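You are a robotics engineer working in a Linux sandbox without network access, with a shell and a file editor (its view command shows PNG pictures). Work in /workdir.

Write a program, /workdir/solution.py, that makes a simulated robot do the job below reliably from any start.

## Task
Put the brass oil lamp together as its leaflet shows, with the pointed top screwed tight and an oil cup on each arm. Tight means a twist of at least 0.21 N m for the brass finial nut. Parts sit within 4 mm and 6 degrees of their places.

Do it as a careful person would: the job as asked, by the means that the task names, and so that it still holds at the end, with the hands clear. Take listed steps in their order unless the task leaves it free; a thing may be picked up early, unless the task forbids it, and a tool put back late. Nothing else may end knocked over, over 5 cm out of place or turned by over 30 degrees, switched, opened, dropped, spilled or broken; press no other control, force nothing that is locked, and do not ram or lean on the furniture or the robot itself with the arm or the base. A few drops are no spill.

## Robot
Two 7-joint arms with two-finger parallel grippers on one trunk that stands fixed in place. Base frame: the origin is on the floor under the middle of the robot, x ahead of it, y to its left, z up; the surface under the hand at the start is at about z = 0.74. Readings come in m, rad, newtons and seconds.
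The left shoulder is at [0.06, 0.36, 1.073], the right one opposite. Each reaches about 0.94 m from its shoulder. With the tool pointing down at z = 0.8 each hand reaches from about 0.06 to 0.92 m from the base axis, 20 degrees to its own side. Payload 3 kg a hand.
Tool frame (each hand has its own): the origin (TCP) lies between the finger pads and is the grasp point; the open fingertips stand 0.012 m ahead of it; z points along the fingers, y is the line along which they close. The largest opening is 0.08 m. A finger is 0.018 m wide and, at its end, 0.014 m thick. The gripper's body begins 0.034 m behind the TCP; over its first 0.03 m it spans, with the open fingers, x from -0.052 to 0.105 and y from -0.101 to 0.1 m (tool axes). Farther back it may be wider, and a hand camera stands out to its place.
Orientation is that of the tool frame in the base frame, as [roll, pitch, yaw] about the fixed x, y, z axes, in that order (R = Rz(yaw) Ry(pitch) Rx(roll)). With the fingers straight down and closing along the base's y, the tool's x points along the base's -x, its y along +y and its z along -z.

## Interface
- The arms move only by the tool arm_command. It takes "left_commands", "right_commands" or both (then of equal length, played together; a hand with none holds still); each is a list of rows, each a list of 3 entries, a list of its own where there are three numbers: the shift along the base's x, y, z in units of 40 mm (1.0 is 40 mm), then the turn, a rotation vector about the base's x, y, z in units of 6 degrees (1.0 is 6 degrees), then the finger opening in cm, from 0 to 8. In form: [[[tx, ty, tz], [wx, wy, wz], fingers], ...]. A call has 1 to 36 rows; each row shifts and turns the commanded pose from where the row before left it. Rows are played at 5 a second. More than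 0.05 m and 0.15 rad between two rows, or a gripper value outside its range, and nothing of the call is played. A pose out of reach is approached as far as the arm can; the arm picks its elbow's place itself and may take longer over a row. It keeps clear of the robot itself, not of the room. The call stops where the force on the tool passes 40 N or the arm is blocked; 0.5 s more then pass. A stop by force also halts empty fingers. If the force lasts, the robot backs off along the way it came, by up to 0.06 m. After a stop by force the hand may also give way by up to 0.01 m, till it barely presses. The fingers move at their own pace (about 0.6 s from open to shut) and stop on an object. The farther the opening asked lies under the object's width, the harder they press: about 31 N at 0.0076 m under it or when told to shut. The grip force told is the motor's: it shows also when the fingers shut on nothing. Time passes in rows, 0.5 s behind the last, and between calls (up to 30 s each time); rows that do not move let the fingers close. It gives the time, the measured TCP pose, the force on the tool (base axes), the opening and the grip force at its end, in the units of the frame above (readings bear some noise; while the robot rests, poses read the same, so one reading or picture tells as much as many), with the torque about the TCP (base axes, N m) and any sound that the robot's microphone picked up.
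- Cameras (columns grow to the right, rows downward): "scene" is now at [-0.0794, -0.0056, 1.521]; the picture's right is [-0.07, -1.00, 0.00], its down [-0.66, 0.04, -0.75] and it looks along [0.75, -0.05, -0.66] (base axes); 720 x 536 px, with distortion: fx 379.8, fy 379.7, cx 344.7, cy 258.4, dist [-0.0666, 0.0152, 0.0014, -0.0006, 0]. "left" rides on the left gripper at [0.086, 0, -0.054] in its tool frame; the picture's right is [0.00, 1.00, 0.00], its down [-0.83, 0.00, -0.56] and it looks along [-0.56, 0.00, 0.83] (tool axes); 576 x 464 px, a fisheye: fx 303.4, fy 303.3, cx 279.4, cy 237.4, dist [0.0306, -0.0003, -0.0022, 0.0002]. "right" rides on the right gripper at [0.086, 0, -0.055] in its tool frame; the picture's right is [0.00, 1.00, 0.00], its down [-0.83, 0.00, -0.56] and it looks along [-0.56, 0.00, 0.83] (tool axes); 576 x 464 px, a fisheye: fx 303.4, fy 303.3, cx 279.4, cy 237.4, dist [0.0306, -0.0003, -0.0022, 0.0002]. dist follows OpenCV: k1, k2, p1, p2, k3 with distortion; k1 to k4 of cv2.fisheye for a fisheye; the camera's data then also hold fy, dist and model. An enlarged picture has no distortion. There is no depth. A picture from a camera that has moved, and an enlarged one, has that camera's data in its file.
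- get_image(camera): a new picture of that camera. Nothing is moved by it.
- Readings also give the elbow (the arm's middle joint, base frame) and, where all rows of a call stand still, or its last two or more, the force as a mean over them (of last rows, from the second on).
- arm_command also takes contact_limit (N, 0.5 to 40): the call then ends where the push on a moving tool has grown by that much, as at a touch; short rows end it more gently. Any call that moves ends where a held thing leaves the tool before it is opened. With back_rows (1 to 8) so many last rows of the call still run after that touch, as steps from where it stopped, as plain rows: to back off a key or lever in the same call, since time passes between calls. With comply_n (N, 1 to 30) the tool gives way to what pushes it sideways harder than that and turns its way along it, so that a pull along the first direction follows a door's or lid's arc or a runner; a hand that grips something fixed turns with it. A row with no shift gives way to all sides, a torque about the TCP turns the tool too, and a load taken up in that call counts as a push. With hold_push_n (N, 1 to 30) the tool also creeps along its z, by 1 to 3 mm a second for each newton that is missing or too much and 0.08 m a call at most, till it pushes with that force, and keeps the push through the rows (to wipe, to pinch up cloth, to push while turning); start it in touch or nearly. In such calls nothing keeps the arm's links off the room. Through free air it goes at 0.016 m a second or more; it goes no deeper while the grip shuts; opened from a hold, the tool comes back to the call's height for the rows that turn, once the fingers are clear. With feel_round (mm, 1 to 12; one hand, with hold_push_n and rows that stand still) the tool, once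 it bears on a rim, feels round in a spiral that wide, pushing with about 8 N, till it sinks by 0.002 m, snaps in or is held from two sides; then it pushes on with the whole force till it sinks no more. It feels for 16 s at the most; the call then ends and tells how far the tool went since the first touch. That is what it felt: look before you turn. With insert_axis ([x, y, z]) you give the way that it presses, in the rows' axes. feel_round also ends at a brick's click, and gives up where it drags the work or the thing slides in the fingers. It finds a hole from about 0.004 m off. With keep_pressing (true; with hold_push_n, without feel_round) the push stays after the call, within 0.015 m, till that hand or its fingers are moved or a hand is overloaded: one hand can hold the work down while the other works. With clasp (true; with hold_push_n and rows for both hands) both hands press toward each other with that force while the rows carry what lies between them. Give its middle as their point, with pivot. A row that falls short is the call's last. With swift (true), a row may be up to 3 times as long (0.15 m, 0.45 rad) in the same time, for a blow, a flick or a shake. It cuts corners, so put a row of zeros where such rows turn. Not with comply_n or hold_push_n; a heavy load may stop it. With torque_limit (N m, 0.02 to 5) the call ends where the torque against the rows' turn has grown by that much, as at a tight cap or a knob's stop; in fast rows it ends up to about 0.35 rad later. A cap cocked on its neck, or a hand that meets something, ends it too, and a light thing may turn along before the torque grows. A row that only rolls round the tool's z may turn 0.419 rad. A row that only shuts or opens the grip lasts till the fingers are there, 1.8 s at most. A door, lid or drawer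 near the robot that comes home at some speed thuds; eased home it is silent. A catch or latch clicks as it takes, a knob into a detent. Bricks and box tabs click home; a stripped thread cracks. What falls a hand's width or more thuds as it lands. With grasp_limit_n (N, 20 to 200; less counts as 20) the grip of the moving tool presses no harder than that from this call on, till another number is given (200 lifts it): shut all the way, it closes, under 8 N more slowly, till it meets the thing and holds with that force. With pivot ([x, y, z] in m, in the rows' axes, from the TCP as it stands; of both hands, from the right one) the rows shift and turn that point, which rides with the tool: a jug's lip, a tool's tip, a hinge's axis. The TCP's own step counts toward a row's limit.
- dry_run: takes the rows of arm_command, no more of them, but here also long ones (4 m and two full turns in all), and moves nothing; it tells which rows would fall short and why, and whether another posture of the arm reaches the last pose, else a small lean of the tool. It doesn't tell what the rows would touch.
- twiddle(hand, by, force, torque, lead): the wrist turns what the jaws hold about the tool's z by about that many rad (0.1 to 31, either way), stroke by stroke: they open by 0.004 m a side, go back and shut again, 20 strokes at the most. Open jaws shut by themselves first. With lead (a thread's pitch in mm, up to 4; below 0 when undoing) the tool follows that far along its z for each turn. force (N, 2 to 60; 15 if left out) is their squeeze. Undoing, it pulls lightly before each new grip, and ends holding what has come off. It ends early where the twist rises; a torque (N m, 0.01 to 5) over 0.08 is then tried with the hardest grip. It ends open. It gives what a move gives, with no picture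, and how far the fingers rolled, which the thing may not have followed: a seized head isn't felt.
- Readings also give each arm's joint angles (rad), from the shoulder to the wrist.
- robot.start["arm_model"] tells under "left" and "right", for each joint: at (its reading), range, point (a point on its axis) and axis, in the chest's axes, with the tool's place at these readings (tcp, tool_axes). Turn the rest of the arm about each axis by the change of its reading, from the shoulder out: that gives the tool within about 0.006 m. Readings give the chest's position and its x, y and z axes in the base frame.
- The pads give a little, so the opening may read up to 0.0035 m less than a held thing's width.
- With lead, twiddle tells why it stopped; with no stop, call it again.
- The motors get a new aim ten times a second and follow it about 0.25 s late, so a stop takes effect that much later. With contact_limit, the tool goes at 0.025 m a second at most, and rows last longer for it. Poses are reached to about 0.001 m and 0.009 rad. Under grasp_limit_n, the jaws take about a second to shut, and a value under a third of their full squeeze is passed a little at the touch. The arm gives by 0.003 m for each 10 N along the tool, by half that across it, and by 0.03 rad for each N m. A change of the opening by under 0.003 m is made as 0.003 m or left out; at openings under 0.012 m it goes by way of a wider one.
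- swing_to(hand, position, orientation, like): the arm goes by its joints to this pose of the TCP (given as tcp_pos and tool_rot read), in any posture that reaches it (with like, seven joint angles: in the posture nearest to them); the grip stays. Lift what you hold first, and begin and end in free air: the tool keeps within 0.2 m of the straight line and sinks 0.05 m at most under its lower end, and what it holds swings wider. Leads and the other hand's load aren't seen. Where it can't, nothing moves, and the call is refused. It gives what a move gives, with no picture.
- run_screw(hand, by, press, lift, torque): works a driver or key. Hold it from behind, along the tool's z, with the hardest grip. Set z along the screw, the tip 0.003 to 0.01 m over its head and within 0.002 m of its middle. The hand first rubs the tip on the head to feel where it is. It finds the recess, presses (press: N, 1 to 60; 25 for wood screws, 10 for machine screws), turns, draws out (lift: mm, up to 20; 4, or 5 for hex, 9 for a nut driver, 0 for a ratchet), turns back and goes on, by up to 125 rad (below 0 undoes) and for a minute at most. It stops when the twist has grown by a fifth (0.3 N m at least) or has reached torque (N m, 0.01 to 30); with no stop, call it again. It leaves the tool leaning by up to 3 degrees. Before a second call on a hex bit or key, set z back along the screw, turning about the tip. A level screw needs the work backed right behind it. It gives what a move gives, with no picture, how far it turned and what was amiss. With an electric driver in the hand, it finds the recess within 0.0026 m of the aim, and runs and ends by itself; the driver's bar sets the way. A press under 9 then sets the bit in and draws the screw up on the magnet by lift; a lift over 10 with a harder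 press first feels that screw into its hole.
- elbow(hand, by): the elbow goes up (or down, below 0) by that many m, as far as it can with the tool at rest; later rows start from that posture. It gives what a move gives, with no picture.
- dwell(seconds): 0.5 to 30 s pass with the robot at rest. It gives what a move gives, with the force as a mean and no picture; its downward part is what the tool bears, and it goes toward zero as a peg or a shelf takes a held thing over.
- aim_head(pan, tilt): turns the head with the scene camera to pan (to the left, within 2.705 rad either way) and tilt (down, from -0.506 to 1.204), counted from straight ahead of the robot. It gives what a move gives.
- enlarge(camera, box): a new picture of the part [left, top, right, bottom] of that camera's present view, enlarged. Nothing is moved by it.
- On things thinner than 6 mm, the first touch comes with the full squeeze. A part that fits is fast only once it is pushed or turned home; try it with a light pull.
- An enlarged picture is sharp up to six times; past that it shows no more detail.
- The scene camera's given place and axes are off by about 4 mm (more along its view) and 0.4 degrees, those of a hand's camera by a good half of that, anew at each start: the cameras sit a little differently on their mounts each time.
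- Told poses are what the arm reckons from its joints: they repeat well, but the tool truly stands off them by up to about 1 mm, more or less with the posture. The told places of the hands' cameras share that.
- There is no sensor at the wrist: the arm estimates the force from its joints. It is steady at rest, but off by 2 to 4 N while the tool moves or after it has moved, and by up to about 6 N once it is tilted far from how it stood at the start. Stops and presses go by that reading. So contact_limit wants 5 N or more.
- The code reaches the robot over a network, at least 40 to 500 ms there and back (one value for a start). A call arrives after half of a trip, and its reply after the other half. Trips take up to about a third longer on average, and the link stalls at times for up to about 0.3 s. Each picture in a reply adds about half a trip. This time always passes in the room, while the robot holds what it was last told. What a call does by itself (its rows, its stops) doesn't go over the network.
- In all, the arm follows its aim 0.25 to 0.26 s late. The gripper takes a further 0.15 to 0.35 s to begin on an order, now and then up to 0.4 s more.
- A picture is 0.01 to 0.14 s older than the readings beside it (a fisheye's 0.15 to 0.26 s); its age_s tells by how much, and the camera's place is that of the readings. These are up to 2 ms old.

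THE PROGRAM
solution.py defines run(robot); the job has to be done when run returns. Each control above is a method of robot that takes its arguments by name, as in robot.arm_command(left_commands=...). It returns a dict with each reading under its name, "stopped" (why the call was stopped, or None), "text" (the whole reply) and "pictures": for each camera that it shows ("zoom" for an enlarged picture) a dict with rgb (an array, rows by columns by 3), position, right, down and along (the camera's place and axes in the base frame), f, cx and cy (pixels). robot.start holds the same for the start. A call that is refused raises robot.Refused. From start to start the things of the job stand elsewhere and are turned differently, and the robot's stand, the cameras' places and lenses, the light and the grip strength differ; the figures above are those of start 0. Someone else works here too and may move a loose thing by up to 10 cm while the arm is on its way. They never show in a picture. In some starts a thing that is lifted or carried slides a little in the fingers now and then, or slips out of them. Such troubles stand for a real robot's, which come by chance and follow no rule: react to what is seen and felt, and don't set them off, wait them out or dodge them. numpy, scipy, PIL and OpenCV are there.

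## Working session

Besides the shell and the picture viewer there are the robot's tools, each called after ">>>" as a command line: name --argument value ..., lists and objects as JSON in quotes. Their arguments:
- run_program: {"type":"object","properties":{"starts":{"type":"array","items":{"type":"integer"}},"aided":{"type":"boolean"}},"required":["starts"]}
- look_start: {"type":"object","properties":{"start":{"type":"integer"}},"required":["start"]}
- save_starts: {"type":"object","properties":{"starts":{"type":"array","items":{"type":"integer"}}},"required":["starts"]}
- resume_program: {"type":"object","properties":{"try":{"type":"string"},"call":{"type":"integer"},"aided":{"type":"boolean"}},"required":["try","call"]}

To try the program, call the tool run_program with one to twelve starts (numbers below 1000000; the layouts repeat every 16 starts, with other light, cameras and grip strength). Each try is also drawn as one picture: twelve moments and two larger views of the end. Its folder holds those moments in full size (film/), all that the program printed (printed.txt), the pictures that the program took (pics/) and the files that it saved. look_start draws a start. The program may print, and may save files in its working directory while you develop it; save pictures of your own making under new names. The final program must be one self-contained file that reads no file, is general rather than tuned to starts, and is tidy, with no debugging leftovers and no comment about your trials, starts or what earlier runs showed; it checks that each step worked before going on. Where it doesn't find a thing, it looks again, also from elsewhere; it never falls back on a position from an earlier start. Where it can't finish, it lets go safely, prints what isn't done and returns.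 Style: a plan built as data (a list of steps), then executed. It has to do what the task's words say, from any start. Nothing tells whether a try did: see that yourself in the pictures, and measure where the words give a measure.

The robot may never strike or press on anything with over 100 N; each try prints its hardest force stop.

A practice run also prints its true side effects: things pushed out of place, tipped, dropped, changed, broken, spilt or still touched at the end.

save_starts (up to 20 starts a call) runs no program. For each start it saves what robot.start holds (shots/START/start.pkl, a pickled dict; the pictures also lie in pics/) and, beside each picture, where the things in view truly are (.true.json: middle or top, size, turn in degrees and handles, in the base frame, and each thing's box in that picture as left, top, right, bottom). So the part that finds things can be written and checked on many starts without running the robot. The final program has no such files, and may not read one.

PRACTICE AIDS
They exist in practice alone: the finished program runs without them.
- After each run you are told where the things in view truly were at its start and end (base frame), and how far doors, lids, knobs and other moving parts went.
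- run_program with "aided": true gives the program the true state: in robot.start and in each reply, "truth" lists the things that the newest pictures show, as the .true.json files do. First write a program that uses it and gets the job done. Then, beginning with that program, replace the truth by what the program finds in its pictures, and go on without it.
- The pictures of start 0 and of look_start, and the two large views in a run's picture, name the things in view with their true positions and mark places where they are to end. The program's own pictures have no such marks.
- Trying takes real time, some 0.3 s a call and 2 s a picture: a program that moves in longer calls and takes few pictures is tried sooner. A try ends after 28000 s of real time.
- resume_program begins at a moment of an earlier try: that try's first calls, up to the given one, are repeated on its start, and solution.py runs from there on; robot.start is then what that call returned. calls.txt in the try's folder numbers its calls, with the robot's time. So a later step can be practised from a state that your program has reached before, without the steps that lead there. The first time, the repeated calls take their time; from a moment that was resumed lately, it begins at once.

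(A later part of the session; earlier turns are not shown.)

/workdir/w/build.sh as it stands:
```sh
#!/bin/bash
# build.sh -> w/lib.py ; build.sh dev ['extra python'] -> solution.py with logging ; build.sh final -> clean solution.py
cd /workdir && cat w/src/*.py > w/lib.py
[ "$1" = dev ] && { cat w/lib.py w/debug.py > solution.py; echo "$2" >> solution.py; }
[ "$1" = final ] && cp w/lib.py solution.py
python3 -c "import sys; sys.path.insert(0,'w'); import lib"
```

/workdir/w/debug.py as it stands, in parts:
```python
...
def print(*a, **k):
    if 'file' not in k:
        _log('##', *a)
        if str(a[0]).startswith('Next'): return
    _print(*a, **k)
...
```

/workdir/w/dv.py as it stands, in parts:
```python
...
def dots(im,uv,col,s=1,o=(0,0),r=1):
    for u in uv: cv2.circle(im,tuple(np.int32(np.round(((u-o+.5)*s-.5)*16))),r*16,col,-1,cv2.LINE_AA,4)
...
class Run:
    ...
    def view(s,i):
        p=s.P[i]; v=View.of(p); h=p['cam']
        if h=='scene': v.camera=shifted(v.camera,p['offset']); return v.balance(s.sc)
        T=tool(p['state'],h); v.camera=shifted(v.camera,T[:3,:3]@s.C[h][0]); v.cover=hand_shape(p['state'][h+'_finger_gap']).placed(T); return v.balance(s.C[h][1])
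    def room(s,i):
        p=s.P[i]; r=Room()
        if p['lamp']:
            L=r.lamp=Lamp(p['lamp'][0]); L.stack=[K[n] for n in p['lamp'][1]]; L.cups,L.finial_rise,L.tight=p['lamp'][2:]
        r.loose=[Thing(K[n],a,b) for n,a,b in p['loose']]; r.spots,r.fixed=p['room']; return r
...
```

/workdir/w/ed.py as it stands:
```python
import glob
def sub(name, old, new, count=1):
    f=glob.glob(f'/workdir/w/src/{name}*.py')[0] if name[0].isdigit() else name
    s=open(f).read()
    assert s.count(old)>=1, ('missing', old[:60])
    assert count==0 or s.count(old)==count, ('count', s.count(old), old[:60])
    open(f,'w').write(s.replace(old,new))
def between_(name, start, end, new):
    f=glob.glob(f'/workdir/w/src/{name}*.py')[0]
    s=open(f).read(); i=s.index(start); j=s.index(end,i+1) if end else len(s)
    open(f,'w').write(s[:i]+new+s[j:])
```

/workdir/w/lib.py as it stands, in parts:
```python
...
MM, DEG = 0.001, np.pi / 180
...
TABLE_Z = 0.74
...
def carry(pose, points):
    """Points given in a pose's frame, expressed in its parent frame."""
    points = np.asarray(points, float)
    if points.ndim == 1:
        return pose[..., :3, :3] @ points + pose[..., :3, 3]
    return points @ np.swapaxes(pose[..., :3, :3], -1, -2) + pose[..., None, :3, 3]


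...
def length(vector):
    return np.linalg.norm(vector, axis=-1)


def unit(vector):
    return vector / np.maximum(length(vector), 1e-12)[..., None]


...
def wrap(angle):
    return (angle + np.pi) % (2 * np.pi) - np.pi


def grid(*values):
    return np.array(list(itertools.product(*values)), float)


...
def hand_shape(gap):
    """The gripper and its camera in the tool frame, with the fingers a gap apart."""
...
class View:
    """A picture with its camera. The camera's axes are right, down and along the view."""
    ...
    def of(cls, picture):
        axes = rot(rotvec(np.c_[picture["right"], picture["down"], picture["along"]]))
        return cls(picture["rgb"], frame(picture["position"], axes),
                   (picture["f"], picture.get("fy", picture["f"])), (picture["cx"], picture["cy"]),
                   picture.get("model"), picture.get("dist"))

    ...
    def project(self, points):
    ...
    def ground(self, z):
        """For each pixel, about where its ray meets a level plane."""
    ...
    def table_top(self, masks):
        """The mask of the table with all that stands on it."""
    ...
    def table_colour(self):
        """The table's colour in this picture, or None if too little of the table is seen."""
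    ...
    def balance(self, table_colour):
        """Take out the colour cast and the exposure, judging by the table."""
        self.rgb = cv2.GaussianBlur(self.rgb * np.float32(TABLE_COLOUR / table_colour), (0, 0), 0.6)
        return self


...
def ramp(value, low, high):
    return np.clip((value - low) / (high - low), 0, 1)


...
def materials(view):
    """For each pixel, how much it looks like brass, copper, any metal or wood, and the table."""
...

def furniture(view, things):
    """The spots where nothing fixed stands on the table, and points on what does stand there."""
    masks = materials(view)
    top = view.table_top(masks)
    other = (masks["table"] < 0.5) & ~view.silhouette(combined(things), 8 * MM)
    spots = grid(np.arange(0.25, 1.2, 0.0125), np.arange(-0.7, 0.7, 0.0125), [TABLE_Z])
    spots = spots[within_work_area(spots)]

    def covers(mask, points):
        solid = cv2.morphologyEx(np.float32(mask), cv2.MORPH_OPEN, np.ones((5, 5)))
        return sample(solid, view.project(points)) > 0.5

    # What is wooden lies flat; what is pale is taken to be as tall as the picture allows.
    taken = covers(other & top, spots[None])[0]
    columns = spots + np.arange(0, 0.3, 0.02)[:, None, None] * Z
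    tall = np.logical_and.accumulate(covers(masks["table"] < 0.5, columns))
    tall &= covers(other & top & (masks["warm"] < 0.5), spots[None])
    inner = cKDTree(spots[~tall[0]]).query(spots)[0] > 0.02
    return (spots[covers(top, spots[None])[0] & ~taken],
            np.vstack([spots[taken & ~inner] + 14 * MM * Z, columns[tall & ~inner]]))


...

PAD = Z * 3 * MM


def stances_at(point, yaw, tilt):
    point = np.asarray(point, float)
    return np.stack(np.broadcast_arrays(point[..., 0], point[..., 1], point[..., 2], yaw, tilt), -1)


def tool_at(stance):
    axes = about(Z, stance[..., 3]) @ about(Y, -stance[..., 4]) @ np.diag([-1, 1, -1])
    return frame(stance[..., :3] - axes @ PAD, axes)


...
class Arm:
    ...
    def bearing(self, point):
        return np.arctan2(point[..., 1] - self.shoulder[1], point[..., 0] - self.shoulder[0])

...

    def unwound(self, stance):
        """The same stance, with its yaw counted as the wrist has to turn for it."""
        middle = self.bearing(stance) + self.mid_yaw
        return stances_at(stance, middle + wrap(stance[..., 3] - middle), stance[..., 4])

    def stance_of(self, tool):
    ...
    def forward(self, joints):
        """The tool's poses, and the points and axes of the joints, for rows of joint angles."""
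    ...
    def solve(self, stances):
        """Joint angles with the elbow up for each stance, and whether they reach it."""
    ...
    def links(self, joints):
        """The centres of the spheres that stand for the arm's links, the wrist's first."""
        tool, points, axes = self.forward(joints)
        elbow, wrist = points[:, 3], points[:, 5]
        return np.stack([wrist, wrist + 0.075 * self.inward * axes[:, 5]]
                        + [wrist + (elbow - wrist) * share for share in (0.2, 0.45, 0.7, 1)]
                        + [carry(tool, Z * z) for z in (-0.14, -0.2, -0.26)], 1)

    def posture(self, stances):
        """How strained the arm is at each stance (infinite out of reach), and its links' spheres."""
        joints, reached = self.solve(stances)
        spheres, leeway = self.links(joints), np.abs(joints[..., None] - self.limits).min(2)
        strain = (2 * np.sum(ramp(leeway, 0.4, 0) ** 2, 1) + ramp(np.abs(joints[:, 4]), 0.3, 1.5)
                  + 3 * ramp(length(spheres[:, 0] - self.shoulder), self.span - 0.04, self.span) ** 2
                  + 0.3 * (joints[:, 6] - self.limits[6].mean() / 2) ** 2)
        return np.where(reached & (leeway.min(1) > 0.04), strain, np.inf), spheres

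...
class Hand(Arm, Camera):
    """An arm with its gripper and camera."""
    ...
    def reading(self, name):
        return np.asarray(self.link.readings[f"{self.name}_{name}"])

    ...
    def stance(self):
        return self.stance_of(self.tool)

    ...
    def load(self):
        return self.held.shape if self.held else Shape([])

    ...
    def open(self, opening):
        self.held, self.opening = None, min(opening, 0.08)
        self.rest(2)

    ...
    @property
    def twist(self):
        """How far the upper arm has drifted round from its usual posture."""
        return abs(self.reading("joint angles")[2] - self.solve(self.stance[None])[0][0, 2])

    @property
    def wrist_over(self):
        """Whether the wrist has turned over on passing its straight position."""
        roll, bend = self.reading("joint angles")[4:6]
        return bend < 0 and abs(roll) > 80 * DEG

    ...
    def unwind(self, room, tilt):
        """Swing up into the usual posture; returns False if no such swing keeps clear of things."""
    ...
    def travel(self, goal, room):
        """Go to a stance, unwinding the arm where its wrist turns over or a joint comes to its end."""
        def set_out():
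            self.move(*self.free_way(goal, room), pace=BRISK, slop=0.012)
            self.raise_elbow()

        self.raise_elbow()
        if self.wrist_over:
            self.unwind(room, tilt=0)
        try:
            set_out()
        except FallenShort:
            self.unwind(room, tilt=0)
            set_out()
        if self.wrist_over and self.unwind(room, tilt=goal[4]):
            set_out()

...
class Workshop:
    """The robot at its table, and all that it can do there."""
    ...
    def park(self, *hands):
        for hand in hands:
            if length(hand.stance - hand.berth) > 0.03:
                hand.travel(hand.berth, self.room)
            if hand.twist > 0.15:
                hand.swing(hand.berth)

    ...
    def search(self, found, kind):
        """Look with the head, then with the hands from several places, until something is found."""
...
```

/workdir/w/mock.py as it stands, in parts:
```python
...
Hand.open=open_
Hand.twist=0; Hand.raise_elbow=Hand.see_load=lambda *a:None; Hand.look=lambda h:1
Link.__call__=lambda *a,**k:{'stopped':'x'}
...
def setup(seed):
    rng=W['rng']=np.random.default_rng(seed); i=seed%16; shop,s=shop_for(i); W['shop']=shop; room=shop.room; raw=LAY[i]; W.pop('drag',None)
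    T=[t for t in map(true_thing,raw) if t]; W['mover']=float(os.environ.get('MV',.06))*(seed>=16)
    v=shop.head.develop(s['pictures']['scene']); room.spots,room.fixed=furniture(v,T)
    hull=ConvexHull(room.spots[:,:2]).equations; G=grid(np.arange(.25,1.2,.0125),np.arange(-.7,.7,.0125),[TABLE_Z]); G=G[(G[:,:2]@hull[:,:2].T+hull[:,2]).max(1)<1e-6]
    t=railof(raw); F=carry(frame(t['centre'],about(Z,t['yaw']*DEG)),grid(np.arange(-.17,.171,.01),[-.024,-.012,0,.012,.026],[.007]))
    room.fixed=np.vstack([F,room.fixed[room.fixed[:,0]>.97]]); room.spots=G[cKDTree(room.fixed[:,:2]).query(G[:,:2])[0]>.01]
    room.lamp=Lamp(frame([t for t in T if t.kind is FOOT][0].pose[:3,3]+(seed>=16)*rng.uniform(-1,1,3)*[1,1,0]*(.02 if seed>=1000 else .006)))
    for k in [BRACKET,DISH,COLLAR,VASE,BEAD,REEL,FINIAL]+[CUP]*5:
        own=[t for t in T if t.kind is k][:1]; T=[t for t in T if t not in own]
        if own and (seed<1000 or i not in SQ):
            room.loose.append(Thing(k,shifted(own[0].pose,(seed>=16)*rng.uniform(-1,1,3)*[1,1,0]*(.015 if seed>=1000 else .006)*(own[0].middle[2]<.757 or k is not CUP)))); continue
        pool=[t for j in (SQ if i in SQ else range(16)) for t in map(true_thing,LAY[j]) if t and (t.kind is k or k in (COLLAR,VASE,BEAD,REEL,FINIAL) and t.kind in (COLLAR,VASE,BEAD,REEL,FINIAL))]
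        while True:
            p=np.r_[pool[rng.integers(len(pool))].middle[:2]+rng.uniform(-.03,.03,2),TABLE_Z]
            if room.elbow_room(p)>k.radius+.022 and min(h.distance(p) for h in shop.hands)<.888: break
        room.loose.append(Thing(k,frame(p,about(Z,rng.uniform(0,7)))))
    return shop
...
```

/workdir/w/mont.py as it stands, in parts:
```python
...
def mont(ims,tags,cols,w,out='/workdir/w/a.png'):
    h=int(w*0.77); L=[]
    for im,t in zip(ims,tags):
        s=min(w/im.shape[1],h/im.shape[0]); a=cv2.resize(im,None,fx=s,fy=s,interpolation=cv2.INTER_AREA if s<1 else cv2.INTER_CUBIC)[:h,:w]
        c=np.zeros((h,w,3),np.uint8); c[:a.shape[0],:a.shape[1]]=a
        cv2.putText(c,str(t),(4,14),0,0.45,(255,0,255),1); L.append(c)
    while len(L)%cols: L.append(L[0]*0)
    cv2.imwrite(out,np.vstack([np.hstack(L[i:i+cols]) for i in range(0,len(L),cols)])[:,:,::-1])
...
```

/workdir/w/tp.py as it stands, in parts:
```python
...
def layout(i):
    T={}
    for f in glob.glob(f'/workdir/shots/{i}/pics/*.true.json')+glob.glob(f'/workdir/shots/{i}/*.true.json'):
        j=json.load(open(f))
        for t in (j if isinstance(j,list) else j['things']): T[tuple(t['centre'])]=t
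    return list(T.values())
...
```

```bash
cd /workdir; grep -n "^class View" -A92 w/src/30_vision.py | cut -d- -f2- | sed -n 1,92p; ls runs/*/p.pkl | tr '\n' ' '; ls runs/033_start5008/pics | head -5; cat w/mont.py
```

```text
11:class View:
    """A picture with its camera. The camera's axes are right, down and along the view."""

    def __init__(self, rgb, camera, focal, centre, model=None, dist=None):
        self.rgb, self.camera = np.asarray(rgb, np.float32), camera
        self.focal, self.centre = np.array(focal, float), np.array(centre, float)
        self.model, self.dist = model, dist
        self.cover = Shape([])      # the hand that bears the camera

    @classmethod
    def of(cls, picture):
        axes = rot(rotvec(np.c_[picture["right"], picture["down"], picture["along"]]))
        return cls(picture["rgb"], frame(picture["position"], axes),
                   (picture["f"], picture.get("fy", picture["f"])), (picture["cx"], picture["cy"]),
                   picture.get("model"), picture.get("dist"))

    @property
    def eye(self):
        return self.camera[:3, 3]

    @property
    def size(self):
        return np.array(self.rgb.shape[1::-1])

    def project(self, points):
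        local = (points - self.eye) @ self.camera[:3, :3]
        flat, depth = local[..., :2], local[..., 2:]
        if self.model == "fisheye":
            angle = np.arctan2(length(flat)[..., None], depth)
            flat = unit(flat) * angle * np.polyval([*self.dist[3::-1], 1], angle ** 2)
        else:
            flat = flat / np.maximum(depth, 1e-3)
            if self.dist is not None:
                square = np.sum(flat ** 2, -1, keepdims=True)
                k1, k2, p1, p2 = self.dist[:4]
                skew = 2 * (flat @ [p2, p1])[..., None]
                flat = flat * (1 + k1 * square + k2 * square ** 2 + skew) + square * [p2, p1]
        return flat * self.focal + self.centre

    def ground(self, z):
        """For each pixel, about where its ray meets a level plane."""
        flat = (np.stack(np.meshgrid(*map(np.arange, self.size)), -1) - self.centre) / self.focal
        radius = length(flat)[..., None]
        if self.dist is not None:
            radius = radius / (1 + self.dist[0] * radius ** 2 + self.dist[1] * radius ** 4)
        angle = radius if self.model == "fisheye" else np.arctan(radius)
        rays = np.dstack([unit(flat) * np.sin(angle), np.cos(angle)]) @ self.camera[:3, :3].T
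        return self.eye + rays * (z - self.eye[2]) / np.minimum(rays[..., 2:], -1e-3)

    def shows(self, pixels):
        return np.all((pixels > 3) & (pixels < self.size - 4), -1)

    def pixel_size(self, point):
        """About how many metres a pixel spans at a point."""
        return length(point - self.eye) / self.focal[0]

    def table_top(self, masks):
        """The mask of the table with all that stands on it."""
        table = cv2.morphologyEx(np.uint8(masks["table"] > 0.5), cv2.MORPH_OPEN, np.ones((5, 5)))
        patches, _ = cv2.findContours(table, cv2.RETR_EXTERNAL, cv2.CHAIN_APPROX_SIMPLE)
        top = np.zeros_like(table)
        if patches:
            cv2.fillConvexPoly(top, cv2.convexHull(max(patches, key=cv2.contourArea)), 1)
        return top > 0

    def silhouette(self, shape, margin=5 * MM):
        """The mask of a placed shape."""
        mask = np.zeros(self.rgb.shape[:2], np.uint8)
        points = shape.surface
        for (column, row), pixel in zip(self.project(points), self.pixel_size(points)):
            if abs(column) + abs(row) < 1e4:
                cv2.circle(mask, (round(column), round(row)), round(margin / pixel), 1, -1)
        return mask > 0

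    def table_colour(self):
        """The table's colour in this picture, or None if too little of the table is seen."""
        spots = grid(np.arange(0.56, 0.9, 0.01), np.arange(-0.4, 0.3, 0.01), [TABLE_Z])
        colours = sample(self.rgb, self.project(spots[None]))[0]
        colours = colours[colours.min(1) > 12]
        if len(colours) < 300:
            return None
        blueness = colours[:, 2] / colours[:, 0]
        return np.median(colours[blueness >= np.median(blueness)], 0)

    def balance(self, table_colour):
        """Take out the colour cast and the exposure, judging by the table."""
        self.rgb = cv2.GaussianBlur(self.rgb * np.float32(TABLE_COLOUR / table_colour), (0, 0), 0.6)
        return self


def tints(rgb):
    """Yellowness and redness of balanced colours."""
runs/002_start0/p.pkl runs/004_start0/p.pkl runs/005_start4/p.pkl runs/006_start12/p.pkl runs/007_start0/p.pkl runs/007_start12/p.pkl runs/008_start0/p.pkl runs/009_start0/p.pkl runs/010_start0/p.pkl runs/011_start0/p.pkl runs/012_start1003/p.pkl runs/012_start17/p.pkl runs/012_start18/p.pkl runs/012_start28/p.pkl runs/012_start4/p.pkl runs/012_start7/p.pkl runs/014_start0/p.pkl runs/015_start1/p.pkl runs/016_start2/p.pkl runs/017_start107/p.pkl runs/018_start98/p.pkl runs/019_start107/p.pkl runs/020_start107/p.pkl runs/021_start1/p.pkl runs/022_start1/p.pkl runs/023_start1/p.pkl runs/024_start107/p.pkl runs/025_start107/p.pkl runs/034_start5010/p.pkl runs/035_start2/p.pkl runs/035_start9/p.pkl runs/036_start5009/p.pkl runs/036_start5010/p.pkl runs/036_start5015/p.pkl runs/036_start5017/p.pkl runs/037_start12/p.pkl runs/038_start12/p.pkl runs/039_start12/p.pkl runs/039_start2/p.pkl runs/039_start7/p.pkl 000_left.json
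000_left.png
000_right.json
000_right.png
000_scene.json
import pickle,sys,numpy as np,cv2
def mont(ims,tags,cols,w,out='/workdir/w/a.png'):
    h=int(w*0.77); L=[]
    for im,t in zip(ims,tags):
        s=min(w/im.shape[1],h/im.shape[0]); a=cv2.resize(im,None,fx=s,fy=s,interpolation=cv2.INTER_AREA if s<1 else cv2.INTER_CUBIC)[:h,:w]
        c=np.zeros((h,w,3),np.uint8); c[:a.shape[0],:a.shape[1]]=a
        cv2.putText(c,str(t),(4,14),0,0.45,(255,0,255),1); L.append(c)
    while len(L)%cols: L.append(L[0]*0)
    cv2.imwrite(out,np.vstack([np.hstack(L[i:i+cols]) for i in range(0,len(L),cols)])[:,:,::-1])
if __name__=='__main__':
    import glob
    P=pickle.load(open(glob.glob('/workdir/runs/'+sys.argv[1]+'/p.pkl')[0],'rb'))
    if len(sys.argv)==2: print([(i,p['tag']) for i,p in enumerate(P)]); sys.exit()
    I=list(eval(sys.argv[2],{'n':len(P)})); cols=int(sys.argv[3]); w=int(sys.argv[4]) if len(sys.argv)>4 else 1400//cols
    mont([P[i]['rgb'] for i in I],[f"{i} {P[i]['tag']}" for i in I],cols,w)
```

```bash
cd /workdir/w; cat > t7.py <<'E'
from tp import *
np.set_printoptions(suppress=True,precision=2,linewidth=200)
ims=[];tags=[]
for i in range(16):
    s=pickle.load(open(f'/workdir/shots/{i}/start.pkl','rb')); p=s['pictures']['scene']; v=View.of(p); v.balance(v.table_colour())
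    top=v.table_top(materials(v)); P=v.ground(TABLE_Z)[top][:,:2]; H=ConvexHull(P)
    r=cv2.minAreaRect(np.float32(P[H.vertices])); B=cv2.boxPoints(r)
    im=np.ascontiguousarray(p['rgb']).copy()
    for a,b in zip(B,np.roll(B,1,0)): dots(im,v.project(np.c_[np.linspace(a,b,40),np.full(40,TABLE_Z)]),(255,0,0))
    print(i,np.array(r[0]),np.array(r[1]),round(r[2]),[t['yaw'] for t in layout(i) if 'rail' in t['name']])
    ims.append(im);tags.append(i)
mont(ims,tags,4,380)
E
python3 t7.py
```

```text
0 [ 0.88 -0.34] [0.76 1.53] 0 [-90.0]
1 [ 0.86 -0.31] [0.74 1.48] 0 [-90.0]
2 [ 1.13 -0.34] [0.74 1.73] 44 []
3 [ 0.88 -0.45] [0.76 1.74] 0 [-90.0]
4 [ 0.86 -0.32] [1.5  0.74] 90 [-89.0]
5 [ 0.85 -0.28] [1.51 0.74] 89 [-90.0]
6 [ 0.86 -0.56] [1.86 0.74] 90 [-90.0]
7 [ 0.88 -0.27] [0.76 1.62] 0 [-90.0]
8 [ 0.85 -0.52] [1.81 0.74] 90 [-90.0]
9 [ 0.86 -0.28] [0.75 1.63] 0 [-90.0]
10 [ 0.87 -0.54] [0.75 1.85] 0 [-90.0]
11 [ 0.85 -0.41] [1.86 0.73] 90 [-89.0]
12 [ 0.87 -0.44] [1.84 0.75] 89 [-90.0]
13 [ 0.87 -0.33] [1.51 0.75] 90 [-93.0]
14 [ 0.88 -0.61] [0.75 1.87] 1 [-90.0]
15 [ 0.87 -0.36] [0.75 1.57] 0 [-91.0]
```

View /workdir/w/a.png

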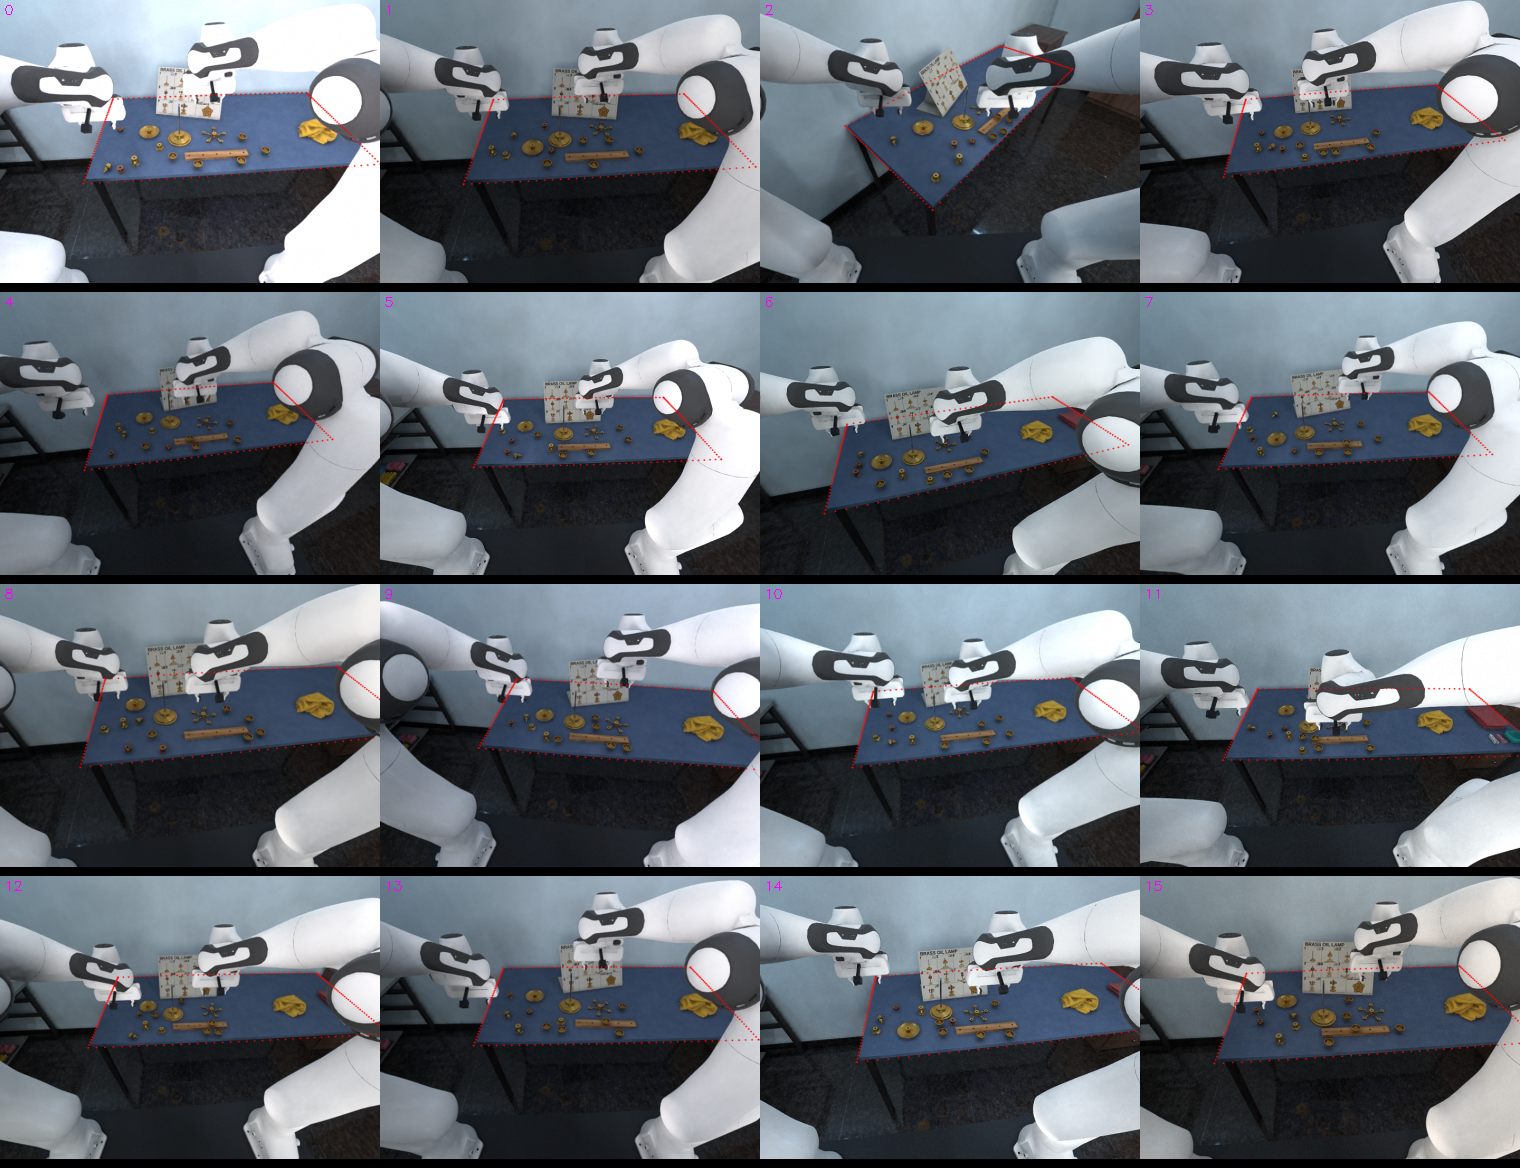

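```bash
cd /workdir/w; python3 - <<'E'
from ed import *
sub('30','''def furniture(view, things):
    """The spots where nothing fixed stands on the table, and points on what does stand there."""
''','''def wall_behind(table):
    """Points on the wall, which runs along the far long edge of a table given by its points."""
    corners = cv2.boxPoints(cv2.minAreaRect(np.float32(table[:, :2])))
    edges = sorted(zip(corners, np.roll(corners, 1, 0)), key=lambda edge: length(edge[1] - edge[0]))
    start, end = max(edges[2:], key=lambda edge: abs(np.linalg.det(edge)))
    steps = grid(np.arange(-2, 3, 0.025), np.arange(TABLE_Z, 1.45, 0.025))
    points = np.c_[start + steps[:, :1] * unit(end - start), steps[:, 1]]
    return points[length(points[:, :2]) < 1.2]


def furniture(view, things):
    """The spots where nothing fixed stands on the table, and points on all that is fixed."""
''')
sub('30','''np.vstack([spots[taken & ~inner] + 14 * MM * Z, columns[tall & ~inner]]))''','''np.vstack([spots[taken & ~inner] + 14 * MM * Z, columns[tall & ~inner],
                       wall_behind(view.ground(TABLE_Z)[top])]))''')
sub('mock.py','room.fixed[room.fixed[:,0]>.97]','room.fixed[(room.fixed[:,0]>.97)|((i==2)&(room.fixed[:,:2]@[.719,.695]>.92))]')
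E
./build.sh; cat > t8.py <<'E'
from tp import *
np.set_printoptions(suppress=True,precision=3,linewidth=200)
n=np.array([.7071,.7071,0])
for r in ['039_start2','036_start5010','034_start5010','039_start7','036_start5009','039_start12']:
    R=Run(r); v=R.view(0); top=v.table_top(materials(v)); W=wall_behind(v.ground(TABLE_Z)[top]); print(r,len(W),len(W) and ((W@n).min(),(W@n).max()))
R=Run('039_start2'); shop=Workshop(types.SimpleNamespace(start=R.start)); h=shop.hands[0]
for q in ([-0.4,0.8,0.,1.7,-1.4,-0.2,-2.],[0.4,1.3,-0.9,1.1,1.,2.,0.1],[0.2,1.1,-0.5,1.2,0.7,1.8,0.2]):
    L=h.links(np.array([q]))[0]; print((L@n+h.LINK_RADII).max(), h.forward(np.array([q]))[0][0,:3,3])
# the table's outline in all overview pictures kept
import json
from PIL import Image
for d in sorted(glob.glob('/workdir/runs/03[23]*')):
    out=[]
    for f in sorted(glob.glob(d+'/pics/*scene.json'))[1:]:
        p=json.load(open(f)); 
        try: p['rgb']=np.array(Image.open(f[:-4]+'png'))[...,:3]; v=View.of(p)
        except Exception as e: out.append(repr(e)); break
        v.balance(v.table_colour()); P=v.ground(TABLE_Z)[v.table_top(materials(v))]; r=cv2.minAreaRect(np.float32(P[:,:2])); out.append('%.2fx%.2f/%d'%(*sorted(r[1]),len(wall_behind(P))))
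    print(d[-13:],*out)
E
python3 t8.py
```

```text
039_start2 1711 (np.float64(0.9352021789991856), np.float64(0.9483347328829765))
036_start5010 1769 (np.float64(0.9247155093482136), np.float64(0.9254173740854857))
034_start5010 1769 (np.float64(0.9247984999117255), np.float64(0.92605239877671))
039_start7 0 0
036_start5009 0 0
039_start12 0 0
0.8944858860413327 [0.761 0.52  0.84 ]
0.9498716161166119 [0.653 0.354 0.79 ]
0.9554971834461323 [0.651 0.361 0.791]
/032_start305
/032_start308
/032_start316
/032_start405
/032_start406
/032_start408
/032_start410
/032_start414
033_start5008 0.75x1.65/0 0.75x1.65/0 0.75x1.64/0
033_start5009 0.73x1.62/0 0.73x1.62/0 0.73x1.64/0
033_start5010 0.73x1.95/1769
033_start5011 0.75x1.67/0 0.75x1.64/0
033_start5012 0.75x1.65/0 0.74x1.66/0 0.75x1.65/0
033_start5013 0.76x1.88/0 0.76x1.88/0
033_start5014 0.77x1.75/0 0.77x1.77/0
033_start5015 0.75x1.87/0 0.75x1.87/0 0.74x1.87/0 0.75x1.87/0 0.74x1.87/0
033_start5016 0.75x1.72/0 0.75x1.72/0
033_start5017 0.75x1.75/0 0.75x1.75/0 0.75x1.74/0 0.75x1.74/0
```

```bash
cd /workdir/w; cat > t8.py <<'E'
from tp import *
import re
np.set_printoptions(suppress=True,precision=1,linewidth=200)
n=np.array([.7071,.7071,0])
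for s in [(0.7556,0.5184,0.8236,-174,-38.1),(0.6719,0.3646,0.8165,33,-46.1),(0.6637,0.3551,0.817,32,-46.3)]:
    s=np.array(s)*[1,1,1,DEG,DEG]; R=Run('039_start2'); h=Workshop(types.SimpleNamespace(start=R.start)).hands[0]
    print('reach along wall normal: hand %.3f links %.3f'%((carry(tool_at(s),hand_shape(.05).surface)@n).max(),(h.posture(s[None])[1][0]@n+h.LINK_RADII).max()))
for r in ['039_start2','039_start12','039_start7']:
    R=Run(r); H=Workshop(types.SimpleNamespace(start=R.start)).hands; L=open(f'/workdir/runs/{r}/log.txt').read().split('\n')
    for i,l in enumerate(L):
        if 'DID unwind' in l and "'tilt': 0}" not in l:
            a=[x for x in L[:i] if ' q [' in x][-1]; b=[x for x in L[i:] if ' q [' in x][0]
            m=re.search(r' ([lr]) \((\S+) (\S+) (\S+) y(\S+) t(\S+)\)',a); h=H['lr'.index(m[1])]; s=np.array([float(x) for x in m.groups()[1:]])*[1,1,1,DEG,DEG]
            f=lambda x:np.array(x.split('[')[-1].strip(' ]').split(),float)[4:]
            print(m[0],f(a),'model',h.solve(s[None])[0][0,4:],'swung',f(L[i-1]),'dz %.2f'%(float(l.split('(')[-1].split()[2])-s[2]),'then',f(b))
E
python3 t8.py
```

```text
reach along wall normal: hand 0.960 links 0.884
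reach along wall normal: hand 0.849 links 0.968
reach along wall normal: hand 0.838 links 0.956
 l (0.7004 0.3872 0.8077 y-220 t-48.1) [-2.5 -0.4 -1.8] model [-2.7 -0.4 -1.7] swung [-2.5 -0.4 -1.8] dz 0.04 then [-2.5 -0.4 -1.9]
 l (0.6965 0.2123 0.8152 y-226 t-40.1) [-2.6 -0.3 -1.4] model [-1.7 -0.5 -2.1] swung [-1.9 -0.5 -1.9] dz 0.04 then [-1.8 -0.4 -2.1]
 l (0.7897 0.3651 0.8152 y-212 t-40.1) [-2.8 -0.6 -1.1] model [-0.8  0.1 -3.4] swung [-0.7  0.1 -3.4] dz 0.04 then [-1.   0.1 -3.3]
 l (0.7085 0.4637 0.8142 y-190 t-39.8) [-2.5 -0.1 -1.3] model [-2.3 -0.1 -1.5] swung [-1.4 -0.4 -2.2] dz 0.04 then [-1.1 -0.5 -2.5]
 l (0.7922 0.1969 0.8085 y-199 t-47.5) [-2.5 -0.  -1. ] model [-2.6 -0.  -0.9] swung [-2.4 -0.1 -1.1] dz 0.04 then [-2.5  0.  -1.1]
 l (0.7716 0.3095 0.8146 y-184 t-40.2) [-2.  -0.1 -1.2] model [-2.  -0.1 -1.3] swung [-1.6 -0.1 -1.6] dz 0.04 then [-2.  -0.  -1.3]
 l (0.8196 0.4627 0.8086 y-191 t-48.0) [-1.4 -0.4 -2. ] model [-2.  -0.3 -1.7] swung [-1.7 -0.4 -1.8] dz 0.04 then [-1.8 -0.2 -2.1]
 l (0.6514 0.0728 0.8147 y-227 t-39.9) [-2.1 -0.1 -1.8] model [-2.4 -0.1 -1.5] swung [-2.6 -0.  -1. ] dz 0.04 then [-2.4 -0.1 -1.4]
 l (0.8517 0.3353 0.8081 y-175 t-48.0) [-1.9 -0.1 -1. ] model [-1.9 -0.  -1.2] swung [-1.7 -0.  -1.4] dz 0.04 then [-1.9  0.  -1.2]
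 r (0.6965 -0.0295 0.8150 y229 t-40.0) [-1.8 -0.5 -1.7] model [-1.2 -0.1 -2.8] swung [-1.  -0.  -2.9] dz 0.04 then [-1.  -0.1 -2.9]
 r (0.7121 -0.2541 0.8153 y207 t-39.8) [-2.3 -0.1 -1.5] model [-1.1 -0.4 -2.5] swung [-1.3 -0.4 -2.3] dz 0.04 then [-1.1 -0.5 -2.4]
 l (0.8011 0.3948 0.8083 y-187 t-48.1) [-2.6 -0.  -1. ] model [-2.8 -0.  -0.8] swung [-2.6 -0.1 -1. ] dz 0.04 then [-2.5 -0.  -1.1]
 l (0.5227 0.3931 0.8238 y-7 t24.1) [ 2. -0. -2.] model [ 0.5 -0.3 -0.7] swung [ 1.5 -0.  -1.5] dz 0.04 then [ 2.  0. -2.]
 r (0.7461 -0.3945 0.8154 y192 t-39.8) [-2.3 -0.2 -1.4] model [-1.2 -0.4 -2.3] swung [-1.6 -0.3 -1.9] dz 0.04 then [-1.1 -0.4 -2.3]
 r (0.5378 0.2600 0.8095 y240 t-48.1) [-2.1 -0.  -1.6] model [-2.2 -0.1 -1.2] swung [-2.  -0.2 -1.5] dz 0.04 then [-2.1 -0.1 -1.4]
 r (0.6358 0.0855 0.8082 y238 t-48.1) [-2.5 -0.1 -1.5] model [-2.7 -0.1 -1.2] swung [-2.3 -0.2 -1.5] dz 0.04 then [-2.4 -0.1 -1.6]
 r (0.7201 -0.3251 0.8156 y183 t-39.9) [-2.6 -0.  -0.6] model [-2.4  0.  -0.9] swung [-2.2 -0.  -1.1] dz 0.04 then [-2.3  0.1 -1. ]
 r (0.5632 -0.2733 0.8241 y27 t23.8) [ 1.5 -0.  -1.7] model [ 0.3 -0.2 -0.6] swung [ 1.1  0.  -1.3] dz 0.04 then [ 1.4 -0.1 -1.6]
 r (0.4785 0.1648 0.8151 y241 t-40.1) [-2.4 -0.  -1.2] model [-2.5 -0.1 -1.1] swung [-2.1 -0.1 -1.4] dz 0.04 then [-2.3  0.  -1.4]
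 r (0.7486 -0.5937 0.8142 y156 t-40.2) [-2.1 -0.2 -0.9] model [-1.8 -0.1 -1.3] swung [-1.4 -0.1 -1.7] dz 0.04 then [-1.7 -0.2 -1.3]
 l (0.7474 0.5136 0.8144 y-162 t-39.6) [-2.  -0.1 -1.1] model [-2.  -0.  -1.2] swung [-1.8 -0.1 -1.4] dz 0.04 then [-2.   0.  -1.2]
```

```bash
cd /workdir/w; python3 - <<'E'
from ed import *
sub('50','''    def twist(self):
        """How far the upper arm has drifted round from its usual posture."""
        return abs(self.reading("joint angles")[2] - self.solve(self.stance[None])[0][0, 2])
''','''    def drift(self):
        """How far each joint has drifted from its angle in the usual posture."""
        return np.abs(self.reading("joint angles") - self.solve(self.stance[None])[0][0])
''')
sub('50','if self.wrist_over and self.unwind(room, tilt=goal[4]):','if self.wrist_over and self.drift[FOREARM] > 35 * DEG and self.unwind(room, tilt=goal[4]):')
sub('50','''        roll, bend = self.reading("joint angles")[4:6]
        return bend < 0 and abs(roll) > 80 * DEG''','''        joints = self.reading("joint angles")
        return joints[WRIST] < 0 and abs(joints[FOREARM]) > 80 * DEG''')
sub('80','hand.twist >','hand.drift[UPPER_ARM] >',2)
sub('40','''PAD = Z * 3 * MM
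''','''PAD = Z * 3 * MM
UPPER_ARM, FOREARM, WRIST = 2, 4, 5     # the joints that roll the first two and bend the third
''')
sub('40','''    def unwound(self, stance):
        """The same stance, with its yaw counted as the wrist has to turn for it."""
        middle = self.bearing(stance) + self.mid_yaw
        return stances_at(stance, middle + wrap(stance[..., 3] - middle), stance[..., 4])
''','''    def winding(self, stance):
        """How far the hand is turned from the middle of its range."""
        return wrap(stance[..., 3] - self.bearing(stance) - self.mid_yaw)

    def unwound(self, stance):
        """The same stance, with its yaw counted as the wrist has to turn for it."""
        yaw = self.bearing(stance) + self.mid_yaw + self.winding(stance)
        return stances_at(stance, yaw, stance[..., 4])
''')
sub('40','''        return np.where(reached & (leeway.min(1) > 0.04), strain, np.inf), spheres''','''        reached &= (leeway.min(1) > 0.04) & (np.abs(self.winding(stances)) < 174 * DEG)
        return np.where(reached, strain, np.inf), spheres''')
sub('40','''        strain = (2 * np.sum(ramp(leeway, 0.4, 0) ** 2, 1) + ramp(np.abs(joints[:, 4]), 0.3, 1.5)
''','''        strain = (2 * np.sum(ramp(leeway, 0.4, 0) ** 2, 1) + ramp(np.abs(joints[:, FOREARM]), 0.3, 1.5)
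''')
sub('mock.py','Hand.twist=0;','Hand.drift=np.zeros(7); Hand.wrist_over=False;')
E
./build.sh; cat mk.sh ms.sh; nproc; awk 'length>104' lib.py | head
```

```text
#!/bin/bash
# mk.sh OUT seeds...
cd /workdir/w; o=$1; shift; echo "$@" | xargs -n 4 -P 2 python3 mock.py > /tmp/$o.txt 2>&1
#!/bin/bash
echo "$(grep -c ' OK ' /tmp/$1.txt) ok of $(grep -cE '^[0-9]+ (OK|FAIL)' /tmp/$1.txt)"; sort -n /tmp/$1.txt | grep -E "${2:-FAIL|Setback|pick|(LAMP.*){3\}}" | sed 's/; RE finial$//; s/Setback: //g; s/Not done.*//' | cut -c1-420
2
        return np.vstack([np.c_[spun(flat, ring(flat[0], spacing)), spun(normal, ring(flat[0], spacing))]
                quality = ramp(length(outer - inner) / (length(outer + inner) + 0.3), 0.03, 0.15).mean(1)
    height, width = (kind.grip_z, kind.width) if axis[2] > 0.75 else (kind.lying_grip_z, 2 * kind.radius)
              + 2 * room.near_lamp(room.spots) + 8 * ramp(length(room.spots - room.lamp.goal), 0.2, 0.1))
        cups = [thing.middle for thing in self.room.loose if thing.kind is CUP] or [self.room.lamp.place]
```

```bash
cd /workdir/w; time ./mk.sh o1.txt $(seq 0 15) $(seq 18 16 130) $(seq 1010 16 1122); ./ms.sh o1.txt | cut -c1-220 | head -20
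```

```text
Still running in the background as job /tmp/bash_jobs.1000/05eb9d003d26 (pid 4066).
```

```bash
cat /tmp/bash_jobs.1000/05eb9d003d26/stdout; cd /workdir; w/build.sh dev "$(cat w/stress.py)"
```

```text
32 ok of 32
```

>>> run_program --starts '[2,7]' --aided true

```text
start 2: the program ran to its end; ended at 1390 s after 436 calls; force stops 0; side effects: none; picture: runs/040_start2/film.png
truly, at the start (base frame, m): brass lamp foot middle [0.793, -0.156, 0.859], turned 135.0 degrees; brass bell collar middle [0.413, 0.009, 0.753], turned 126.0 degrees; brass drip dish middle [0.747, 0.081, 0.753], turned 55.0 degrees; brass vase stem middle [0.502, -0.103, 0.765], turned 166.0 degrees; copper ball bead middle [0.628, -0.185, 0.753], turned -16.0 degrees; five-armed brass bracket middle [0.918, -0.284, 0.752], turned 64.0 degrees; copper reel stem middle [0.604, -0.086, 0.756], turned 130.0 degrees; brass oil cup middle [0.78, -0.426, 0.755], turned -119.0 degrees; brass oil cup middle [0.686, -0.365, 0.755], turned 15.0 degrees; brass oil cup middle [0.814, -0.361, 0.758], turned -135.0 degrees; brass oil cup middle [0.648, -0.298, 0.755], turned -70.0 degrees; brass oil cup middle [0.838, -0.481, 0.755], turned 16.0 degrees; brass finial nut middle [0.638, 0.232, 0.752], turned 135.0 degrees
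truly, at the end (base frame, m): brass lamp foot middle [0.793, -0.156, 0.859], turned 135.0 degrees; brass bell collar middle [0.469, -0.051, 0.753], turned 132.0 degrees; brass drip dish middle [0.747, 0.081, 0.753], turned 55.0 degrees; brass vase stem middle [0.502, -0.103, 0.765], turned 166.0 degrees; copper ball bead middle [0.628, -0.185, 0.753], turned -16.0 degrees; five-armed brass bracket middle [0.918, -0.284, 0.752], turned 64.0 degrees; copper reel stem middle [0.604, -0.086, 0.756], turned 130.0 degrees; brass oil cup middle [0.78, -0.426, 0.755], turned -119.0 degrees; brass oil cup middle [0.686, -0.365, 0.755], turned 15.0 degrees; brass oil cup middle [0.814, -0.361, 0.758], turned -135.0 degrees; brass oil cup middle [0.648, -0.298, 0.755], turned -70.0 degrees; brass oil cup middle [0.838, -0.481, 0.755], turned 16.0 degrees; brass finial nut middle [0.638, 0.232, 0.752], turned 135.0 degrees; drilled cup rail middle [0.814, -0.361, 0.747], turned -45.0 degrees; oil lamp leaflet middle [1.073, -0.048, 0.873], turned -27.0 degrees
Setback swing_to was refused: it found no way there; nothing moved
{'over': 9, 'ok': 119, ('unwind', True, False): 11, 'fail': 1, ('unwind', True, True): 1}
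The lamp is assembled.

start 7: the program ran to its end; ended at 1474 s after 487 calls; force stops 0; side effects: none; picture: runs/040_start7/film.png
truly, at the start (base frame, m): brass lamp foot middle [0.753, 0.053, 0.859], turned -160.0 degrees; brass bell collar middle [0.798, 0.426, 0.753], turned 60.0 degrees; brass drip dish middle [0.701, 0.23, 0.753], turned -100.0 degrees; brass vase stem middle [0.586, 0.304, 0.765], turned -73.0 degrees; copper ball bead middle [0.587, 0.11, 0.753], turned 86.0 degrees; five-armed brass bracket middle [0.817, -0.154, 0.752], turned -91.0 degrees; copper reel stem middle [0.707, 0.38, 0.756], turned 132.0 degrees; brass oil cup middle [0.557, -0.031, 0.755], turned -179.0 degrees; brass oil cup middle [0.551, -0.197, 0.755], turned 24.0 degrees; brass oil cup middle [0.642, -0.404, 0.755], turned -172.0 degrees; brass oil cup middle [0.623, -0.202, 0.758], turned 180.0 degrees; brass oil cup middle [0.792, -0.331, 0.755], turned 168.0 degrees; brass finial nut middle [0.943, 0.28, 0.752], turned 78.0 degrees; drilled cup rail middle [0.623, -0.13, 0.747], turned -90.0 degrees
truly, at the end (base frame, m): brass lamp foot middle [0.753, 0.053, 0.859], turned -160.0 degrees; brass bell collar middle [0.798, 0.426, 0.753], turned 60.0 degrees; brass drip dish middle [0.701, 0.23, 0.753], turned -100.0 degrees; brass vase stem middle [0.586, 0.304, 0.765], turned -73.0 degrees; copper ball bead middle [0.587, 0.11, 0.753], turned 86.0 degrees; five-armed brass bracket middle [0.817, -0.154, 0.752], turned -91.0 degrees; copper reel stem middle [0.707, 0.38, 0.756], turned 132.0 degrees; brass oil cup middle [0.557, -0.031, 0.755], turned -179.0 degrees; brass oil cup middle [0.551, -0.197, 0.755], turned 24.0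 degrees; brass oil cup middle [0.677, -0.465, 0.753], turned -165.0 degrees; brass oil cup middle [0.623, -0.202, 0.758], turned 180.0 degrees; brass oil cup middle [0.792, -0.331, 0.755], turned 168.0 degrees; brass finial nut middle [0.943, 0.28, 0.752], turned 78.0 degrees; drilled cup rail middle [0.623, -0.13, 0.747], turned -90.0 degrees
{'over': 9, 'ok': 120, ('unwind', True, True): 6, ('unwind', True, False): 11, ('unwind', False, False): 1}
The lamp is assembled.
```

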